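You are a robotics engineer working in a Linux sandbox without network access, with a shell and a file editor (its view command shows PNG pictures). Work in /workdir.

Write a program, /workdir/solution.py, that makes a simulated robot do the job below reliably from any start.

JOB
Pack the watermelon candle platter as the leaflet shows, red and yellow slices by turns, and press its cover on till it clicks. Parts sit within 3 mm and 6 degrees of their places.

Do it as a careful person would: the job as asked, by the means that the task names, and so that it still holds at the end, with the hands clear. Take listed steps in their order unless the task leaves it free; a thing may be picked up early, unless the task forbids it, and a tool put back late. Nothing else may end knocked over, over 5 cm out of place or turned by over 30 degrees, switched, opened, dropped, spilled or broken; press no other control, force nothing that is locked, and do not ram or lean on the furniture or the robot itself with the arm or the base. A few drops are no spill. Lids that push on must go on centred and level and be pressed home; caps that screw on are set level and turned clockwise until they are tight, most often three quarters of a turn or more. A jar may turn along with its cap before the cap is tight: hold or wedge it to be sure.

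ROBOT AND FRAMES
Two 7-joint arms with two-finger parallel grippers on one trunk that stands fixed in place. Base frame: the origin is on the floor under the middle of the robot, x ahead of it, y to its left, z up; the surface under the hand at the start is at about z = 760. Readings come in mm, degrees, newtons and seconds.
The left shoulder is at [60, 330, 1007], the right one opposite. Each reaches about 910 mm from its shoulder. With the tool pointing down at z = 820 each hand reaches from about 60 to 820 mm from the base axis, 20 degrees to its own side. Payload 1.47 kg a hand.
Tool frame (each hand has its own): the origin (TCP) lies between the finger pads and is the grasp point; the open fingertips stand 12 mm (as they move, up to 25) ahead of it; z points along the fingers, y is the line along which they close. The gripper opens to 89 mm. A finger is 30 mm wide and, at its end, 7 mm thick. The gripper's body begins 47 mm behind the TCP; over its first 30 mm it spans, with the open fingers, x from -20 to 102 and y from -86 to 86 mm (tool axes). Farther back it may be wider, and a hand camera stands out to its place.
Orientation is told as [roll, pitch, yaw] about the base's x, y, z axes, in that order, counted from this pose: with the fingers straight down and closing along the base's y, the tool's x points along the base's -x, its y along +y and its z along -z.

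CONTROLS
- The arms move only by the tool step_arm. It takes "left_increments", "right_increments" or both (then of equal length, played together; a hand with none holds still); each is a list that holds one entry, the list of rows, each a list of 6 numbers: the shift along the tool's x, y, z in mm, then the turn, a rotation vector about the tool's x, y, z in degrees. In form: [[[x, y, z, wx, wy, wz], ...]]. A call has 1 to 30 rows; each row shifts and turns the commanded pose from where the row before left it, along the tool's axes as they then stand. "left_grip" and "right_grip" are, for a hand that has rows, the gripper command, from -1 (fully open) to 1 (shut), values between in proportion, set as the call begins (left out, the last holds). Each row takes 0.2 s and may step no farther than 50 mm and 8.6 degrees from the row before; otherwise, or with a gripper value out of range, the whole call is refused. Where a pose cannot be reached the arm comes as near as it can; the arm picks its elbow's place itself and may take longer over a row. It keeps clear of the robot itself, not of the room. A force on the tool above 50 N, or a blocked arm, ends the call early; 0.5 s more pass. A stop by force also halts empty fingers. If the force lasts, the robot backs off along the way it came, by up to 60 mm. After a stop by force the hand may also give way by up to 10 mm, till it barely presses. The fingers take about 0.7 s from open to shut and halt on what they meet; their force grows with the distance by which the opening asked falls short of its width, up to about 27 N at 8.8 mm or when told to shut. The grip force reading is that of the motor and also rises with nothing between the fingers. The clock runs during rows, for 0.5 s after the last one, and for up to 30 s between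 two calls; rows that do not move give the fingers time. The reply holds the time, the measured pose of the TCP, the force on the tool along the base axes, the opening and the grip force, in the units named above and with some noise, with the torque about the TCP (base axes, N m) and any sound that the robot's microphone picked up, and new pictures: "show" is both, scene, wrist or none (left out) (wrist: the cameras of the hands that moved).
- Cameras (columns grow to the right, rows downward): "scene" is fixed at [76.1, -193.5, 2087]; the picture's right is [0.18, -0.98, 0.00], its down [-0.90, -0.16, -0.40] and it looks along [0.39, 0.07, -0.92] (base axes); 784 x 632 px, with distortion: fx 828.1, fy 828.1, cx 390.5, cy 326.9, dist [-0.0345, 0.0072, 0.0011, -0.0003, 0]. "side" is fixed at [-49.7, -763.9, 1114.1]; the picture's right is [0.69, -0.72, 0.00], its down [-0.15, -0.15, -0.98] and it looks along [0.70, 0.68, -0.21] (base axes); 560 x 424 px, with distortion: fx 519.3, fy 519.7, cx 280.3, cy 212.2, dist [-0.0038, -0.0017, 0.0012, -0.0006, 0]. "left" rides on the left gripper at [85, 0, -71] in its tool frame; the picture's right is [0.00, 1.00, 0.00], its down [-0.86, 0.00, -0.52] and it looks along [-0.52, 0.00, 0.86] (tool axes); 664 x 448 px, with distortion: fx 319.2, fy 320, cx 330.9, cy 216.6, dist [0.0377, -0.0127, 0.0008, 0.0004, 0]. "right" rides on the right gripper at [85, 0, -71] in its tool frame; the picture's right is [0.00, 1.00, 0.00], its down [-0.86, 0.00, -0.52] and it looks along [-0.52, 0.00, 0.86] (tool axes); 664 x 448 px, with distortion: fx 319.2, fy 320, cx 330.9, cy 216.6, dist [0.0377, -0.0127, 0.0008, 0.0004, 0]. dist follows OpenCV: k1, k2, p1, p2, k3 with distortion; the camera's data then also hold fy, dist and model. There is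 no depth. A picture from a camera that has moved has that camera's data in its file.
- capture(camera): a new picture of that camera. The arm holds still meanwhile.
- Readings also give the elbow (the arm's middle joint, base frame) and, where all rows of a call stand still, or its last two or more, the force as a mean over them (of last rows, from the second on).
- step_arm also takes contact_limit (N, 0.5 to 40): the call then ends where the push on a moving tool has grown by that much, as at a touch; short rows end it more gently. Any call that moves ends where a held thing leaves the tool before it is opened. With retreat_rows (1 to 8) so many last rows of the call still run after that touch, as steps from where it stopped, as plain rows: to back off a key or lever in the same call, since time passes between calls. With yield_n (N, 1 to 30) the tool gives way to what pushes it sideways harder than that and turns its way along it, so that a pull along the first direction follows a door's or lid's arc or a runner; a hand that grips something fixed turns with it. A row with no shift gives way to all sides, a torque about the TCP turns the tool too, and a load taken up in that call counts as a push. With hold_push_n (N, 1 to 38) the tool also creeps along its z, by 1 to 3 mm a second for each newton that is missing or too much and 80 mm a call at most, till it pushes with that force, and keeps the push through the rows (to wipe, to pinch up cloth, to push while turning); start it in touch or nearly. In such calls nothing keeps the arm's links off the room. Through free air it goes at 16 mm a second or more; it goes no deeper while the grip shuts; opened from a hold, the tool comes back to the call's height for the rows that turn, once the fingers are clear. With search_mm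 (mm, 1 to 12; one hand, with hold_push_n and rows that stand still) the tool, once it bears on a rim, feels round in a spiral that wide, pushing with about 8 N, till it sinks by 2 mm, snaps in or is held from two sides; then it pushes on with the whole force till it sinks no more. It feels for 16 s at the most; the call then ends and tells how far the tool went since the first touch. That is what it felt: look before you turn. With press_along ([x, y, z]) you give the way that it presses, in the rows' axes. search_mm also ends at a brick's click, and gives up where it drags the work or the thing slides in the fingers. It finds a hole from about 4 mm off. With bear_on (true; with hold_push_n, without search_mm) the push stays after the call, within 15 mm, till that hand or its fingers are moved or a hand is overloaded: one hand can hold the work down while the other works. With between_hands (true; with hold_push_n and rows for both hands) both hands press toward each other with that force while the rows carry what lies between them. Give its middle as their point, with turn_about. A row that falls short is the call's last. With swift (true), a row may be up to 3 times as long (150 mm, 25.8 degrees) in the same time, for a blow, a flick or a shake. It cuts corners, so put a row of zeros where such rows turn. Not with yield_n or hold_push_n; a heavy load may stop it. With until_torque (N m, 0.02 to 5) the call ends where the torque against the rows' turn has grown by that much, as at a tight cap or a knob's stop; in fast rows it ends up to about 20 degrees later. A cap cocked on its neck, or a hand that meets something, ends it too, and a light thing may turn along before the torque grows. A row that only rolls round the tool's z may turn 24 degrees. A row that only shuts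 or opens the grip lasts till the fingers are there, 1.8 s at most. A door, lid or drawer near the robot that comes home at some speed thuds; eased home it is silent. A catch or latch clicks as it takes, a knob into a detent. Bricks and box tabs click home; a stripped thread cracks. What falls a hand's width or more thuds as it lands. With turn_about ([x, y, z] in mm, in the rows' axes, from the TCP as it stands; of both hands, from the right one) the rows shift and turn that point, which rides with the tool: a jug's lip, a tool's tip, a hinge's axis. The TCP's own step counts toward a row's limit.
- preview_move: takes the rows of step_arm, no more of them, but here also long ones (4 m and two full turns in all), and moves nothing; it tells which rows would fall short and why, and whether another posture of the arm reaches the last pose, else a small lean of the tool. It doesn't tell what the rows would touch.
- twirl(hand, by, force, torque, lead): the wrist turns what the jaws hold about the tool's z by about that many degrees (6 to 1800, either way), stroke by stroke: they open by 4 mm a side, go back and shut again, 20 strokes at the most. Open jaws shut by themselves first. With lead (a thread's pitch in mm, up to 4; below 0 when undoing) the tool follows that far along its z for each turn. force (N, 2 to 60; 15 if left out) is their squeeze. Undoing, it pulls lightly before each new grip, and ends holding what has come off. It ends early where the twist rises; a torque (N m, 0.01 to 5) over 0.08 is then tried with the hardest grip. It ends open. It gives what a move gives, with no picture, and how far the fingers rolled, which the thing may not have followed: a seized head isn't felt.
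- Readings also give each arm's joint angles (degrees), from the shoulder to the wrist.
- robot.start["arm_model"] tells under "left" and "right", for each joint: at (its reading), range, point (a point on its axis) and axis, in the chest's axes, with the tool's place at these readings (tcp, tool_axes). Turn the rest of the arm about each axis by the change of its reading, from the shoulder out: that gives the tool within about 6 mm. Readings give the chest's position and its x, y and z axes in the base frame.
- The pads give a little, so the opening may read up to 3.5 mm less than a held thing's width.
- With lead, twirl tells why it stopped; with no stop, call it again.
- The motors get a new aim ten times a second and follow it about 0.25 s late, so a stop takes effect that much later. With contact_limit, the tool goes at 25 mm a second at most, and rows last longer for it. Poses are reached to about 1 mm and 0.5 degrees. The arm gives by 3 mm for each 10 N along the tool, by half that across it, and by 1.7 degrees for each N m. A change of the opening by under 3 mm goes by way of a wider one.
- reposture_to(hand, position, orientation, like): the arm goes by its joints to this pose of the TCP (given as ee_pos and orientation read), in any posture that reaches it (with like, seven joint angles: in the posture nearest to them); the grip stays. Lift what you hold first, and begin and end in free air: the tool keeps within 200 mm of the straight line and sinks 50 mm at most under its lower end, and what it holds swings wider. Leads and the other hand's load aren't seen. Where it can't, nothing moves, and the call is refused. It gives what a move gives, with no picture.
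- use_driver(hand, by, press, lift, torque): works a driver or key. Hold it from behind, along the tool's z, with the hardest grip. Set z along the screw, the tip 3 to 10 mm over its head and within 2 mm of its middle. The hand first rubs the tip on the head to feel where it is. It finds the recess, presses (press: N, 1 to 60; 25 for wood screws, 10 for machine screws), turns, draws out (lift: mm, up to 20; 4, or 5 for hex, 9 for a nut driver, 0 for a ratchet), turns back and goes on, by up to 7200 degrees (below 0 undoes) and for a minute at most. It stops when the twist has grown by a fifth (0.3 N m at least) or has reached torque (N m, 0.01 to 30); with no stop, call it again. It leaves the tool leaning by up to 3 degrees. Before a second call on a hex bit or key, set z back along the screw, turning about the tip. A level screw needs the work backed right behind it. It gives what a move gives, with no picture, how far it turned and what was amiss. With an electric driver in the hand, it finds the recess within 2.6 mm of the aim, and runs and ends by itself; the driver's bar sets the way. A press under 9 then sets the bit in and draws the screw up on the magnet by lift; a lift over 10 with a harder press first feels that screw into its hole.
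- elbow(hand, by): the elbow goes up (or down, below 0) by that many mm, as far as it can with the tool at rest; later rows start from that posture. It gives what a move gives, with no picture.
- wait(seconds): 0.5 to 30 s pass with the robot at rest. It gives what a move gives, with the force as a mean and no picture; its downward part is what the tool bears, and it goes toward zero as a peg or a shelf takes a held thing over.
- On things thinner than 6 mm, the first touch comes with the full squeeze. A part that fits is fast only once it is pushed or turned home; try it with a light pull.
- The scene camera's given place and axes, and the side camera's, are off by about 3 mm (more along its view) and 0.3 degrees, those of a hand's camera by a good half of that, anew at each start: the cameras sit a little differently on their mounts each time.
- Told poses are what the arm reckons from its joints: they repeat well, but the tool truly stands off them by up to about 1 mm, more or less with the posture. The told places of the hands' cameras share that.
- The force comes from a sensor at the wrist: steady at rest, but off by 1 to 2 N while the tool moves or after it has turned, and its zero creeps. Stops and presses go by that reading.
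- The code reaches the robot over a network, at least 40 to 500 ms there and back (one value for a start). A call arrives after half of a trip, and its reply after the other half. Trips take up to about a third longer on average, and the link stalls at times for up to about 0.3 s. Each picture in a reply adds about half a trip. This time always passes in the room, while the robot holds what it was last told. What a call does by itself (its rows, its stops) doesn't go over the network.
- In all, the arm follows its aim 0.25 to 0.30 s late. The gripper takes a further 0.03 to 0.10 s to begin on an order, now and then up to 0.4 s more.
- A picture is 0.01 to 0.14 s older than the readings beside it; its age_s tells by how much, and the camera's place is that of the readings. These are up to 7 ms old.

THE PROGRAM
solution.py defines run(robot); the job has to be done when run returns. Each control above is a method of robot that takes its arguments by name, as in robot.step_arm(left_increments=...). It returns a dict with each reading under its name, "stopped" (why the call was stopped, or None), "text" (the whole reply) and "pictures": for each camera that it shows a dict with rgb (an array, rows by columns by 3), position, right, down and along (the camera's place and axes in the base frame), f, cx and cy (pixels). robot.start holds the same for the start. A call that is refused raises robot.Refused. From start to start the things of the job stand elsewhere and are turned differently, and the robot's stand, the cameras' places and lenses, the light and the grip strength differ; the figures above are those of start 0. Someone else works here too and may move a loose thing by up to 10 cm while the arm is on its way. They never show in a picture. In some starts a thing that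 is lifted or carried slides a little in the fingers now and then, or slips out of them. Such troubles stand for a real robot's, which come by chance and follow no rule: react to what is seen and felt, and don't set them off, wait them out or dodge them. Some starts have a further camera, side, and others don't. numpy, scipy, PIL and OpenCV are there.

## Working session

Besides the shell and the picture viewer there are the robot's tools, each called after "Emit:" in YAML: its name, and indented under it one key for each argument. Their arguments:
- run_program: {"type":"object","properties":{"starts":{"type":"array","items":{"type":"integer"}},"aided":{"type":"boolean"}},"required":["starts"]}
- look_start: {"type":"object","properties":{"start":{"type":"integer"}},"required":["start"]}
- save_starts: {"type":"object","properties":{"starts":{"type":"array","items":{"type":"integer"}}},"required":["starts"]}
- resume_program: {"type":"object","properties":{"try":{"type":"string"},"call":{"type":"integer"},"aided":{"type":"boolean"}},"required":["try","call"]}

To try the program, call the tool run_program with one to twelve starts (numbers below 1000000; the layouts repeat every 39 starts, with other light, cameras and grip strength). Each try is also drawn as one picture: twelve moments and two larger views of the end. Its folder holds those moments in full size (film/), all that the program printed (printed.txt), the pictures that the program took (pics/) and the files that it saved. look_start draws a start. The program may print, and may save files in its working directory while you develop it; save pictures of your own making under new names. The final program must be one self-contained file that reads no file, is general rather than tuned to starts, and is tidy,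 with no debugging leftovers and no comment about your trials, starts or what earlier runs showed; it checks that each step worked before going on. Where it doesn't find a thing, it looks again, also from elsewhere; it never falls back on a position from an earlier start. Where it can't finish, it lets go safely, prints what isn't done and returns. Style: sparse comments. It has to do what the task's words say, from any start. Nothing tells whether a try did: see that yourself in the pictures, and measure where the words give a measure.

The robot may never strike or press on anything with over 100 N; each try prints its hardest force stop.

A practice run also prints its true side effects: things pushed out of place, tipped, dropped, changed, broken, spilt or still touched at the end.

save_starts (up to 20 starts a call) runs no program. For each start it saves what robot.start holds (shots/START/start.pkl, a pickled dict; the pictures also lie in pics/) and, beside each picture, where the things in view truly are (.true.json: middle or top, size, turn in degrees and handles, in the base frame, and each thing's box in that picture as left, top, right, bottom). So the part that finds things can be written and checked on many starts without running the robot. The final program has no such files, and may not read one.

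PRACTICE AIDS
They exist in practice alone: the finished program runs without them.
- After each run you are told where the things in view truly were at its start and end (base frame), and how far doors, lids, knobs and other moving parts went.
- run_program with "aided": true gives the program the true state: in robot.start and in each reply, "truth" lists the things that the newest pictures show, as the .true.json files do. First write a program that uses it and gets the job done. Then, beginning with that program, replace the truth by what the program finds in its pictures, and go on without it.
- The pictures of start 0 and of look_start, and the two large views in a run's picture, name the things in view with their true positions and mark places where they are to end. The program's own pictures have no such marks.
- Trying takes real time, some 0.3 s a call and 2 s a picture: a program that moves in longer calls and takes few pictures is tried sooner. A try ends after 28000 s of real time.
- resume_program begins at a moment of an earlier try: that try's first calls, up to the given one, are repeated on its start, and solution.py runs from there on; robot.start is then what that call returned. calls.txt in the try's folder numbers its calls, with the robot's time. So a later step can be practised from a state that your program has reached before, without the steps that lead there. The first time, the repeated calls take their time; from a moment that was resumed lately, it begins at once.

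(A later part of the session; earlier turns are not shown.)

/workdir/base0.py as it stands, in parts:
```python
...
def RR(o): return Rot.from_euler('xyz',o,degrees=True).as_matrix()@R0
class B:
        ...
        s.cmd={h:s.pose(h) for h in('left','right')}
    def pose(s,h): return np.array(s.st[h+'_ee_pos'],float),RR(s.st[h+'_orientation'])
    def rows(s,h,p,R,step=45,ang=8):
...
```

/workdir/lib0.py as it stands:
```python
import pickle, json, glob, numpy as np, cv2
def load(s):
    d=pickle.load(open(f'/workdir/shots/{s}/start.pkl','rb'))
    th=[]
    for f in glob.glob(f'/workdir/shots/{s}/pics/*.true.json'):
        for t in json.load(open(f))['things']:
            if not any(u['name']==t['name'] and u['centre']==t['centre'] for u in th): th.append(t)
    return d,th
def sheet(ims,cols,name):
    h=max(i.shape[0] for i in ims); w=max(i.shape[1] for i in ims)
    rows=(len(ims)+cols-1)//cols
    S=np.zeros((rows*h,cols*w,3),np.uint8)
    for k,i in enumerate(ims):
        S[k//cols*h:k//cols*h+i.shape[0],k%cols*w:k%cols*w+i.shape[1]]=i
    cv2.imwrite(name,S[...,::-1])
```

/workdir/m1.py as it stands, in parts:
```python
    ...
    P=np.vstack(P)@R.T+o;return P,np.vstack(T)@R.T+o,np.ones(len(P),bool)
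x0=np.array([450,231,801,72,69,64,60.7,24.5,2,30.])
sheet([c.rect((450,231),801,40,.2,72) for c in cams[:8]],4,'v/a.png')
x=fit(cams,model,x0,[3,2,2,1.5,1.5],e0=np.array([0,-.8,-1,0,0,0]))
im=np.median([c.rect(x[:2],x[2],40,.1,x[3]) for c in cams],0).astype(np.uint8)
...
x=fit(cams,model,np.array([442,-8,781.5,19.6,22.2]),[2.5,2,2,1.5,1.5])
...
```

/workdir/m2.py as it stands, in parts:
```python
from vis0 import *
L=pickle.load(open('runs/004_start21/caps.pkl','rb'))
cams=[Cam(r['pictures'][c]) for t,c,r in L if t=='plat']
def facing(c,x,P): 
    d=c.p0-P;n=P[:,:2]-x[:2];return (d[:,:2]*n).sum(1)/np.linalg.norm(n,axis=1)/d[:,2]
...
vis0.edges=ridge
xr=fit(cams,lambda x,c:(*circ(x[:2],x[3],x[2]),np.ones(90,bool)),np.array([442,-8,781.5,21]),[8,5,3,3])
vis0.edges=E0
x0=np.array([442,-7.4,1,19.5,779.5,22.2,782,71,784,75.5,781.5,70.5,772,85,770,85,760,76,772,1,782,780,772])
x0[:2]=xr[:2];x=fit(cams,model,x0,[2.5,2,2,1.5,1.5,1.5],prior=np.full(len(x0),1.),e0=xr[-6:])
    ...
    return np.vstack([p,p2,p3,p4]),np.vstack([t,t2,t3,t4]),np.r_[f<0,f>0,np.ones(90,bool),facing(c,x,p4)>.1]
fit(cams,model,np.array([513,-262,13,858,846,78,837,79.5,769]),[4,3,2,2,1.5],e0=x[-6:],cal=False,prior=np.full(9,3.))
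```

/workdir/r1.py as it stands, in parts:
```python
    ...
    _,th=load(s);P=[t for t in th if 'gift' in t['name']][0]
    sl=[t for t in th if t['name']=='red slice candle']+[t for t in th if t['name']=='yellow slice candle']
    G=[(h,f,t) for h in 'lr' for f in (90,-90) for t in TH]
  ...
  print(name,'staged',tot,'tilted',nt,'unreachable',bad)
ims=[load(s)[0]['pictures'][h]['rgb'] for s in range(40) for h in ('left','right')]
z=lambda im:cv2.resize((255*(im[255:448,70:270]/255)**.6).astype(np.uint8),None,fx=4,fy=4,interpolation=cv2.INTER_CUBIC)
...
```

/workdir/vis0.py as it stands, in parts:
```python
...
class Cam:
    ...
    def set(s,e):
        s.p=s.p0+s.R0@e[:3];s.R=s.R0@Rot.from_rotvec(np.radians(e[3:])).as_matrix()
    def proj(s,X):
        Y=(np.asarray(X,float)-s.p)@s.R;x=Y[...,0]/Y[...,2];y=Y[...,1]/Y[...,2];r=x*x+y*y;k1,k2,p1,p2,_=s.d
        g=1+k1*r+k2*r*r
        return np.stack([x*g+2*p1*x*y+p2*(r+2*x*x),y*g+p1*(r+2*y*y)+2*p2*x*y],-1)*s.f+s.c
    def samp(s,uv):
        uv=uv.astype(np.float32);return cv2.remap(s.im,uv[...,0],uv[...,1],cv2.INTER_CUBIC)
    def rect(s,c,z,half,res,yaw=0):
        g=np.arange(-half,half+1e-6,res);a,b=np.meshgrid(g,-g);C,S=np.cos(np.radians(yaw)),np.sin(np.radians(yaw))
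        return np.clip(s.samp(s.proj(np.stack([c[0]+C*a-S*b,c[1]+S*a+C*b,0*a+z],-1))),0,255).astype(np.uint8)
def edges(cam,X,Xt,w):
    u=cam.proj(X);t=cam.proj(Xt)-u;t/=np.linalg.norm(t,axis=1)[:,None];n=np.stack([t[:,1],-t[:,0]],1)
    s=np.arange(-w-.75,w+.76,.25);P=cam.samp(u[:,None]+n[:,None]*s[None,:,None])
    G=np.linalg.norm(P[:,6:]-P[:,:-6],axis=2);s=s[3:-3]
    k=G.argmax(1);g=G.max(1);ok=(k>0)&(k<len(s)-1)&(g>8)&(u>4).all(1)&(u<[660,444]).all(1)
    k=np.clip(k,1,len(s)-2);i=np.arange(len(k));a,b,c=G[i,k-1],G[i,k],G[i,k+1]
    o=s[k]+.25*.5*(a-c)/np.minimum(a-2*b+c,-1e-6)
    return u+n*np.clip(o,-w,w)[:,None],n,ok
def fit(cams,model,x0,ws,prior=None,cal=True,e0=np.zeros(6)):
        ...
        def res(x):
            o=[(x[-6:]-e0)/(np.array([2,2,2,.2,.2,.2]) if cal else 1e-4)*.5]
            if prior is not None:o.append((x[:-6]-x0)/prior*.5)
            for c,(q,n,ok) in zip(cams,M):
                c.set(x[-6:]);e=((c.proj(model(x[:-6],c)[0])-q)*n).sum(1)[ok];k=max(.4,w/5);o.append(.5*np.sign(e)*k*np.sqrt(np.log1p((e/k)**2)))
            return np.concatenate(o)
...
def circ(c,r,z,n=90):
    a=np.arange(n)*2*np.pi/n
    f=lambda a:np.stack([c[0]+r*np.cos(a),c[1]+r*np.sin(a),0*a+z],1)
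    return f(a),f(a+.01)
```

View /workdir/v/a.png

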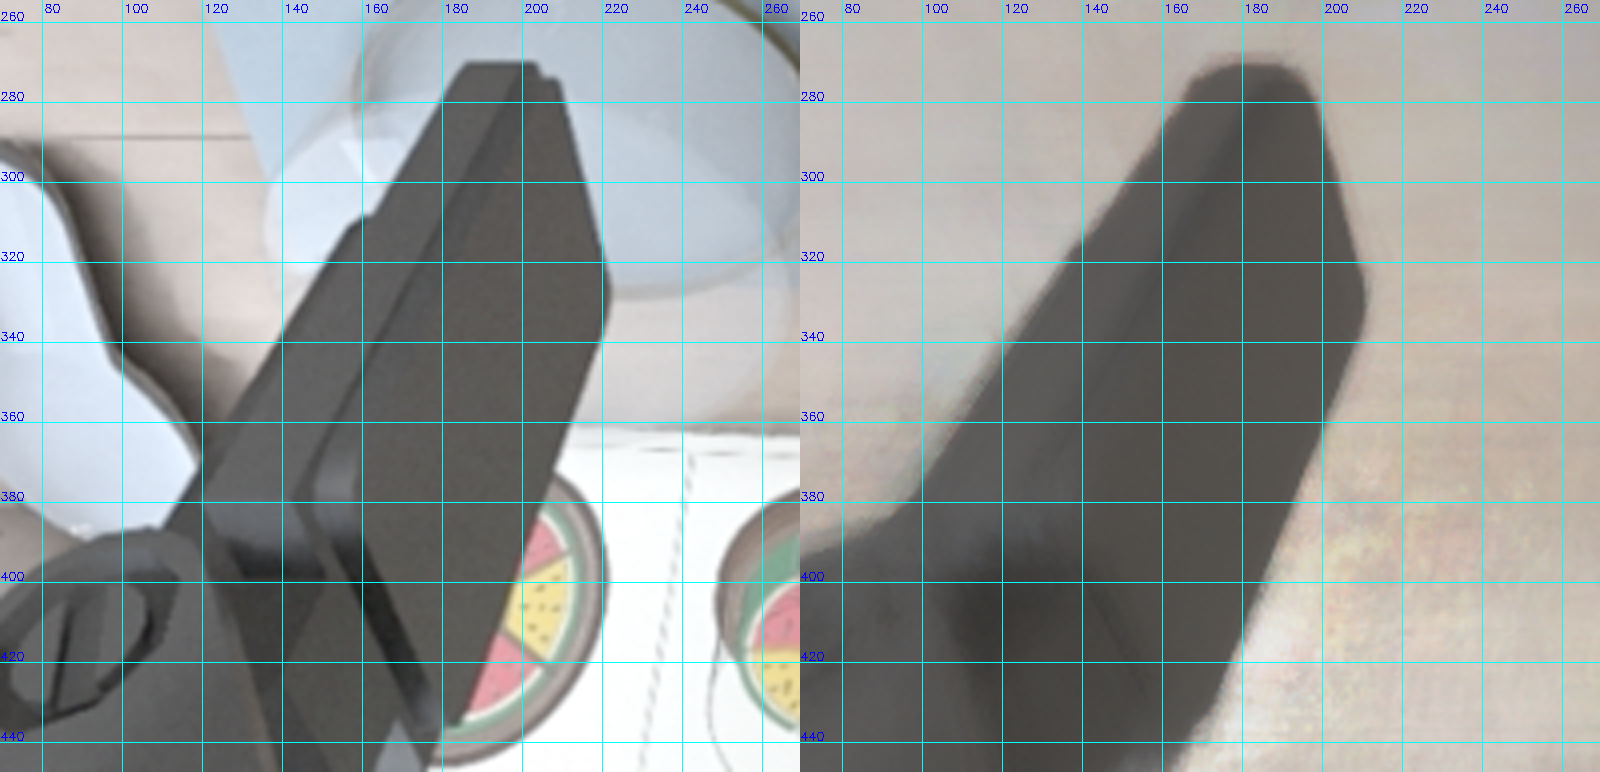

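```bash
cd /workdir; cat > f1.py <<'E'
from vis0 import *
from base0 import RR
import itertools
L=pickle.load(open('runs/004_start21/caps.pkl','rb'))
for t,h,r in L[:-1:3]:
    c=Cam(r['pictures'][h]);d=r['st'];R=RR(d[h+'_orientation']);print(h,R.T@(c.p0-d[h+'_ee_pos']))
MOUNT=np.array([[0,1,0],[-.8557,0,-.5174],[-.5174,0,.8557]]).T
def geo(g):
    P=[];T=[];w=44.45
    for s in(-1,1):
        for a,b,n in (((14,w+2.5,g[0]),(14,w+5.5,g[0]),8),((-10,w,g[1]),(10,w,g[1]),12),((g[2],w,-18),(g[2],w,6),14),((15,w+g[3],8),(15,w+g[3],-1),8),((15,w+g[4],-8),(15,w+g[4],-22),10)):
            p=np.linspace(a,b,n)*[1,s,1];P.append(p);T.append(p+(p[1]-p[0])*.1*s)
    return np.vstack(P),np.vstack(T)
g=np.array([11,11.5,-15,7,8.])
cams=[];W=[]
for s in range(40):
    d=load(s)[0]
    for h in('left','right'):
        c=Cam(d['pictures'][h]);c.R0=MOUNT;c.p0=np.array([85,0,-71.]);c.set(np.zeros(6));cams.append(c);W.append(d[h+'_width'])
print(set(W))
P,T=geo(g);E=[]
grid=np.array(list(itertools.product(np.arange(-6,6.1,.5),np.arange(-6,6.1,.5),np.arange(-6,6.1,1.5))))
for c in cams:
    u=c.proj(P[None]-(grid@MOUNT.T)[:,None]);t=c.proj(T)-c.proj(P);t/=np.linalg.norm(t,axis=1)[:,None];n=np.stack([t[:,1],-t[:,0]],1)
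    sc=np.clip(c.samp(u+1.5*n).mean(2)-c.samp(u-1.5*n).mean(2),-30,60).mean(1);E.append(grid[sc.argmax()])
E=np.array(E)
for w in (4,3,2,2):
    P,T=geo(g);M=[]
    for c,e in zip(cams,E):c.set(np.r_[e,0,0,0]);M.append(edges(c,P,T,w))
    c=cams[0];c.set(np.zeros(6));q,n,ok=[np.array([m[i] for m in M]) for i in range(3)]
    def res(x):
        E=x[5:].reshape(-1,3);e=((c.proj(geo(x[:5])[0][None]-(E@MOUNT.T)[:,None])-q)*n).sum(2)[ok];k=w/5
        return np.r_[np.sign(e)*k*np.sqrt(np.log1p((e/k)**2)),E.mean(0)*30]
    r=least_squares(res,np.r_[g,E.ravel()],max_nfev=8);g=r.x[:5];E=r.x[5:].reshape(-1,3);print(g,np.median(abs(r.fun)),E.mean(0),E.std(0),abs(E).max(0))
print(E[42:44],E[:2])
E
python3 f1.py
python3 -c "
from vis0 import *
o=[]
for s in range(0,40):
    d,th=load(s);P=[t for t in th if 'gift' in t['name']][0]['centre']
    c=Cam(d['pictures']['scene']);im=c.rect(P,780,480,2.4,-90);o.append(im[100:320])
sheet(o,5,'v/a.png')"
```

```text
right [ 85.23  -1.23 -71.56]
right [ 85.03   1.1  -71.6 ]
right [ 85.59  -0.11 -72.02]
right [ 84.99  -0.74 -71.65]
right [ 84.57   0.59 -71.69]
right [ 84.66   0.71 -71.52]
left [ 85.88   0.41 -70.7 ]
left [ 84.4   -0.46 -70.85]
left [ 84.75   0.57 -70.68]
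{88.9, 89.0, 88.8, 88.7}
[ 11.81  10.59 -14.45   7.72   8.59] 0.18702999521249106 [ 0.15 -0.01 -0.01] [1.1  0.93 2.23] [3.52 2.27 6.4 ]
[ 11.78  10.61 -14.45   7.71   8.59] 0.1775574175044204 [ 0.15 -0.01 -0.  ] [1.1  0.93 2.24] [3.54 2.25 6.46]
[ 11.78  10.62 -14.45   7.71   8.58] 0.16381292400702685 [ 0.15 -0.   -0.  ] [1.11 0.93 2.24] [3.55 2.24 6.49]
[ 11.78  10.62 -14.45   7.71   8.58] 0.16513821018880853 [ 0.15 -0.   -0.  ] [1.11 0.93 2.24] [3.55 2.24 6.49]
[[-1.22 -0.48  2.45]
 [ 1.44  0.03 -4.72]] [[ 0.96 -0.45  1.53]
 [-3.55  0.02 -1.18]]
```

View /workdir/v/a.png

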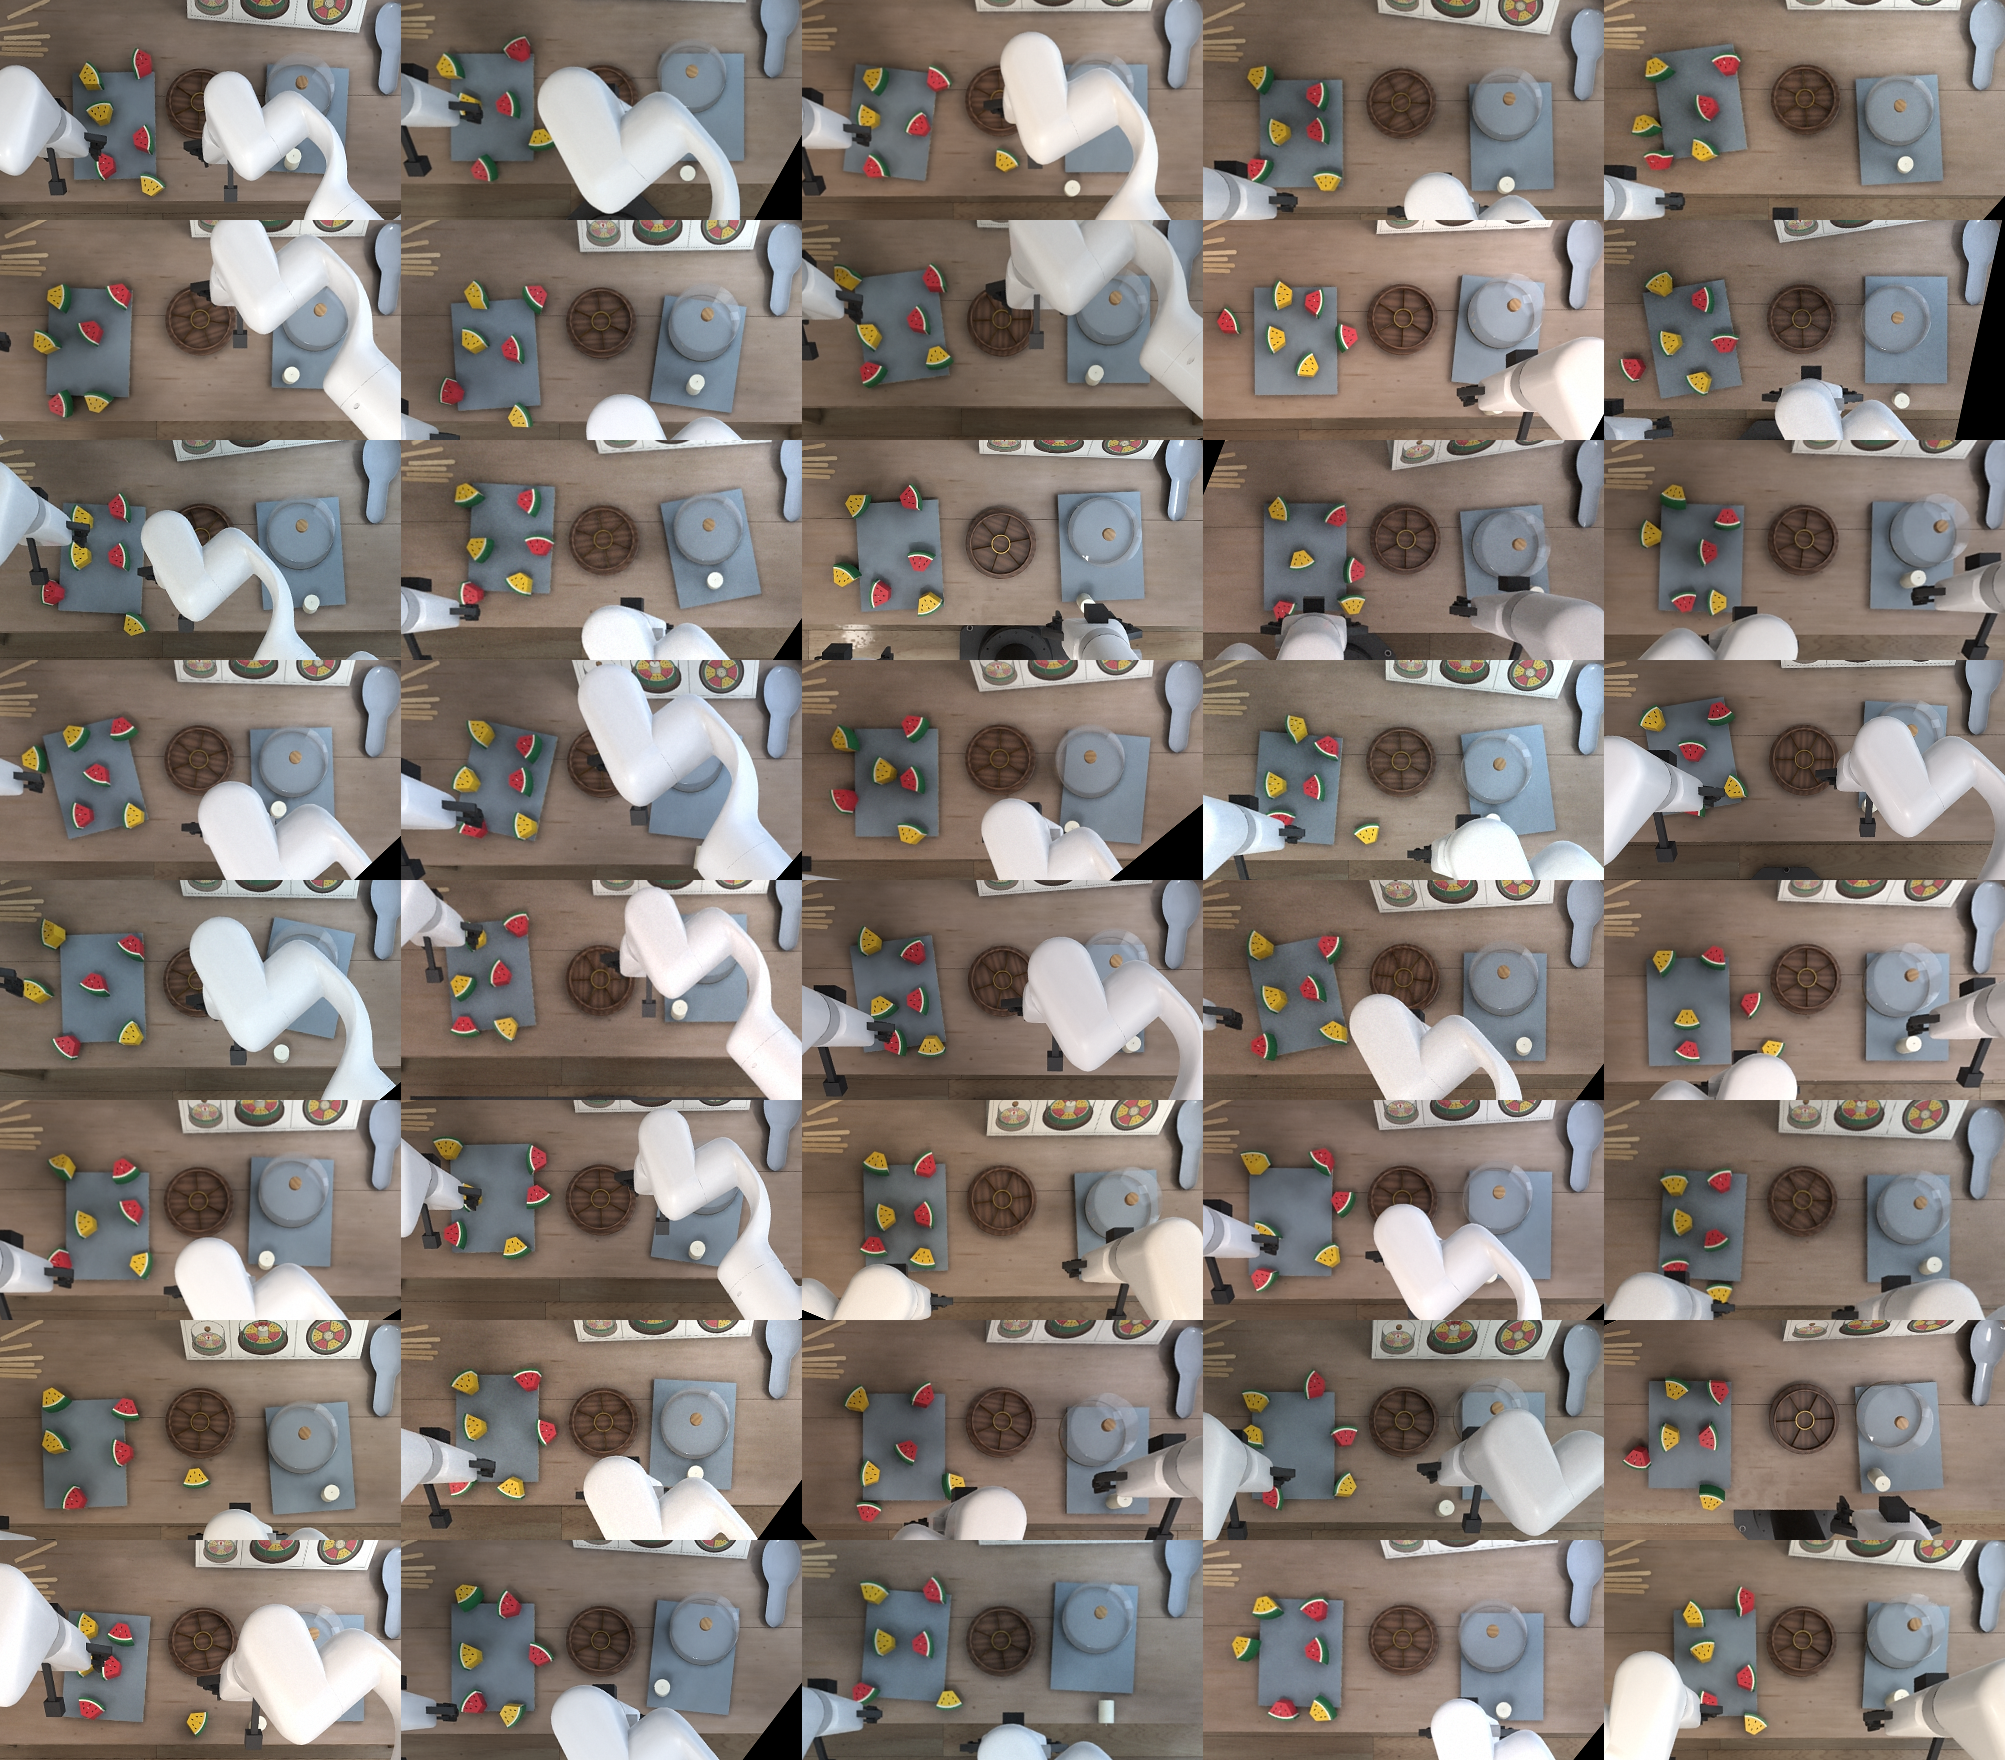

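```bash
cd /workdir; python3 - <<'E'
s=open('vis0.py').read()
s=s.replace("np.array([2,2,2,.2,.2,.2]) if cal","np.array([.1,.1,.02,.1,.1,.1]) if cal")
open('vis0.py','w').write(s)
s=open('m1.py').read()
s=s.replace("e0=np.array([0,-.8,-1,0,0,0])","e0=np.array([-1.22,-.48,2.45,0,0,0])").replace("69,64,60.7,24.5,2,30.]","68,63,59,24,2.2,30.]")
s=s[:s.index("cams=[Cam(r['pictures'][c]) for t,c,r in L if t=='plat']")]
open('m1.py','w').write(s)
s=open('m2.py').read()
s=s.replace("[8,5,3,3])","[8,5,3,3],e0=np.array([1.44,.03,-4.72,0,0,0]))").replace("19.5,779.5,22.2,782,71,784,75.5,781.5,70.5,772,85,770,85,760,76,772,1,782,780,772","20,780,22.5,780,70.5,784,75.5,784,70.5,774,85,774,85,760,75.5,774,1,782,779,774").replace("[513,-262,13,858,846,78,837,79.5,769]","[513,-262,14,857.5,845,78.5,837,79.5,769]")
s+='''
cams=[Cam(r['pictures'][c]) for t,c,r in L if t=='cand']
def model(x,c):
    p,t=circ(x[:2],x[2],x[3],40);f=facing(c,x,p);p2,t2=circ(x[:2],x[2],x[4],40)
    return np.vstack([p,p2]),np.vstack([t,t2]),np.r_[f<0,f>0]
fit(cams,model,np.array([365,-196,18,823,769]),[4,3,2,2,1.5],e0=x[-6:],cal=False)
'''
open('m2.py','w').write(s)
E
python3 m1.py; python3 m2.py
```

```text
1.5 [450.41 230.01 800.83  71.83  67.73  62.65  58.84  24.04   2.32  30.11  -1.2   -0.46   2.45  -0.05   0.07   0.  ] 0.103 878
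[array([ 3.9, 16.1]), array([-5.1, 10.9]), array([-12.7,  -0.1]), array([7.3, 0. ]), array([ -5.1, -11. ]), array([  3.7, -16.1])]
3 [442.03  -8.71 782.1   21.33   1.44   0.06  -4.72  -0.11  -0.01   0.02] 0.119 816
1.5 [442.07  -8.62   1.36  20.25 782.22  22.51 782.21  70.67 785.08  73.91 785.12  68.69 775.25  84.78 773.27  85.   760.    75.78 773.77   1.27 784.19 779.   775.11   1.38
   0.06  -4.72  -0.11   0.     0.09] 0.098 4697
[[ 20.25 782.22]
 [ 22.51 782.21]
 [ 70.67 785.08]
 [ 73.91 785.12]
 [ 68.69 775.25]
 [ 84.78 773.27]
 [ 85.   760.  ]
 [ 75.78 773.77]]
1.5 [ 513.11 -262.22   13.76  858.12  846.78   78.26  837.83   79.13  769.37    1.38    0.06   -4.72   -0.11    0.      0.09] 0.109 569
1.5 [ 364.5  -196.79   18.02  822.96  770.96    1.38    0.06   -4.72   -0.11    0.      0.09] 0.077 126
```

View /workdir/v/b.png

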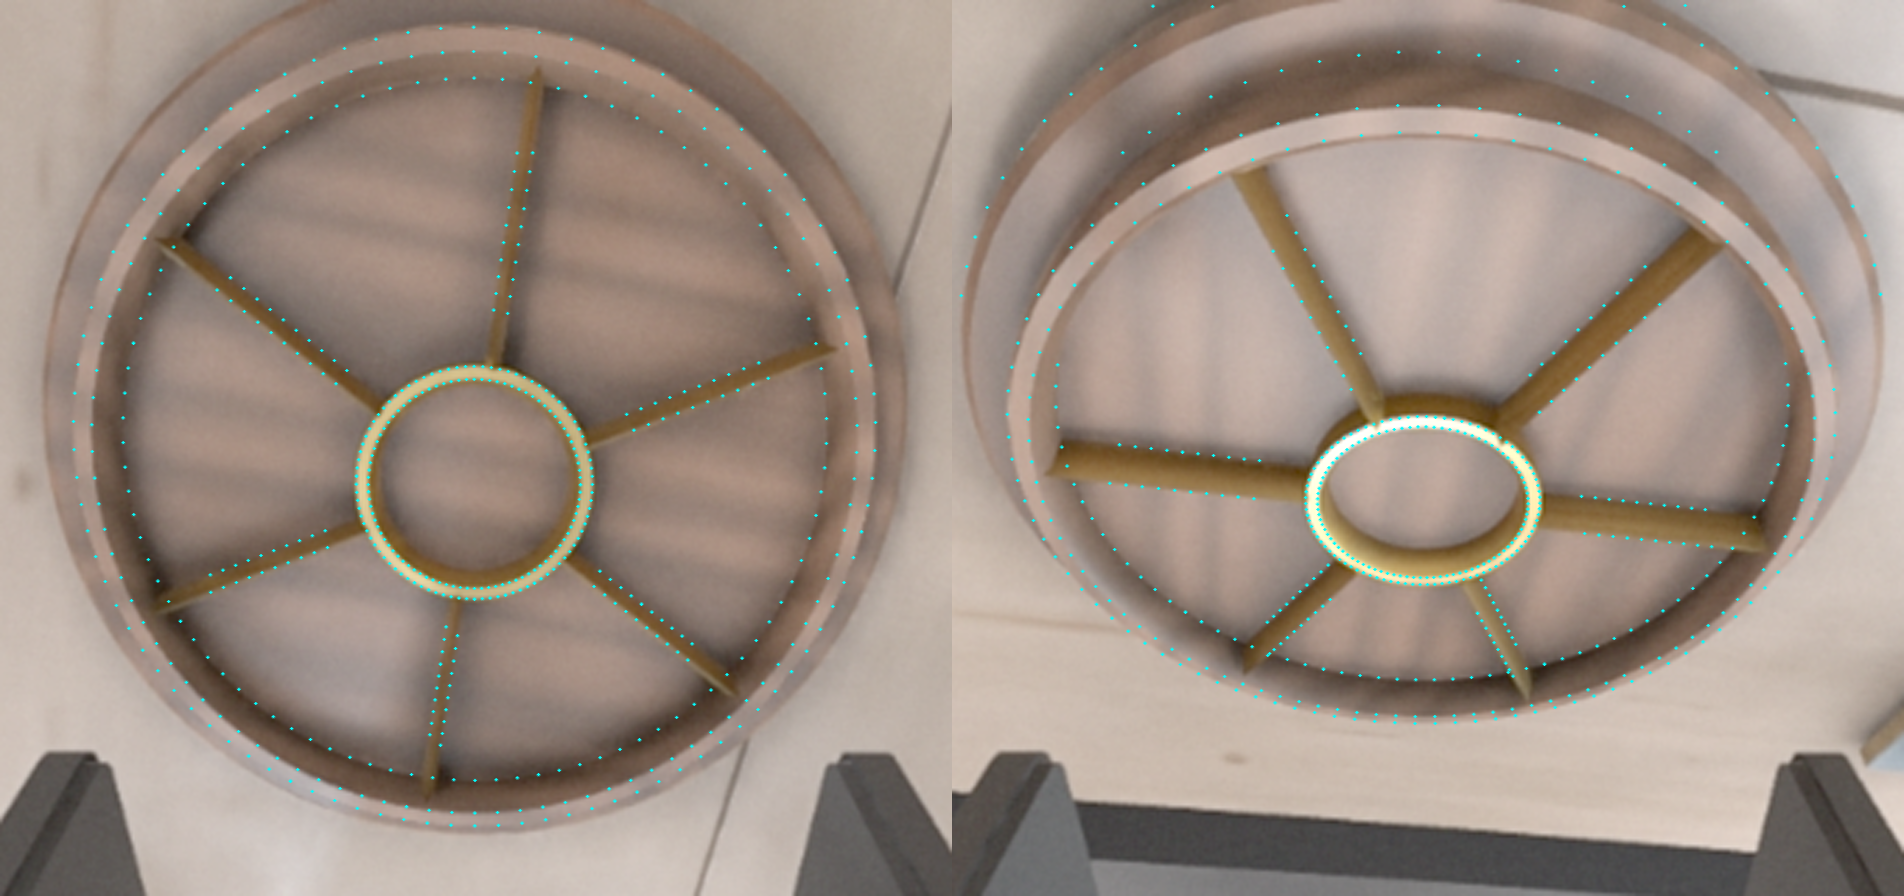

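```bash
cd /workdir; cat > c1.py <<'E'
from vis0 import *
D={}
for s in range(40):
    d,th=load(s)
    for cn in ('scene','left','right'):
        c=Cam(d['pictures'][cn])
        for t in th:
            if 'yaw' not in t or t['tilt']:continue
            R=Rot.from_euler('z',t['yaw'],degrees=True).as_matrix();n=t['name']
            L={'red slice candle':[('red',[0,6,16]),('green',[19.5,0,16])],'yellow slice candle':[('yel',[0,6,16]),('green',[19.5,0,16])],'round white candle':[('cand',[6,6,27]),('cside',[0,0,-10])],'clear platter cover':[('knob',[0,0,45])],'round gift platter':[('plat',[50,0,2]),('plat',[-50,0,2]),('table',R.T@[-120,0,-12]),('table',R.T@[110,0,-12])],'platter cover board':[('board',[70,-100,5])],'craft stick':[('stick',[0,0,1])]}.get(n,[])
            for k,o in L:
                u=c.proj(R@o+t['centre'])
                if 3<u[0]<c.im.shape[1]-3 and 3<u[1]<c.im.shape[0]-3:D.setdefault(k,[]).append(c.im[int(u[1]):int(u[1])+2,int(u[0]):int(u[0])+2].mean((0,1)))
im=np.full((800,1100,3),255,np.uint8)
col=dict(red=(0,0,255),green=(0,150,0),yel=(0,200,220),cand=(0,0,0),cside=(150,150,150),knob=(0,120,255),plat=(30,50,100),table=(255,0,255),board=(255,100,0),stick=(200,200,0))
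f=lambda a,b:(int(450+a*400),int(650-b*400))
for v in np.arange(-1,1.7,.2):cv2.line(im,f(v,-1),f(v,2),(220,)*3);cv2.line(im,f(-2,v),f(2,v),(220,)*3);cv2.putText(im,'%.1f'%v,f(v,-.35),0,.4,(0,0,0));cv2.putText(im,'%.1f'%v,f(-1.1,v),0,.4,(0,0,0))
for k,v in D.items():
    v=np.array(v);l=np.log(v+10);print(k,np.percentile(v[:,1],[10,50,90]))
    for a,b in zip(l[:,0]-l[:,1],l[:,1]-l[:,2]):cv2.circle(im,f(a,b),2,col[k],-1)
cv2.imwrite('v/a.png',im)
E
python3 c1.py
```

```text
plat [ 58.58  73.62 112.75]
table [ 94.9 130.  171.1]
cand [207.95 235.25 254.75]
cside [158.6  211.75 243.55]
red [42.83 57.12 87.5 ]
green [ 77.65 111.75 186.55]
yel [132.   168.25 209.5 ]
knob [113.78 141.25 188.8 ]
board [130.5  151.75 200.9 ]
stick [ 50.98 115.38 203.38]
```

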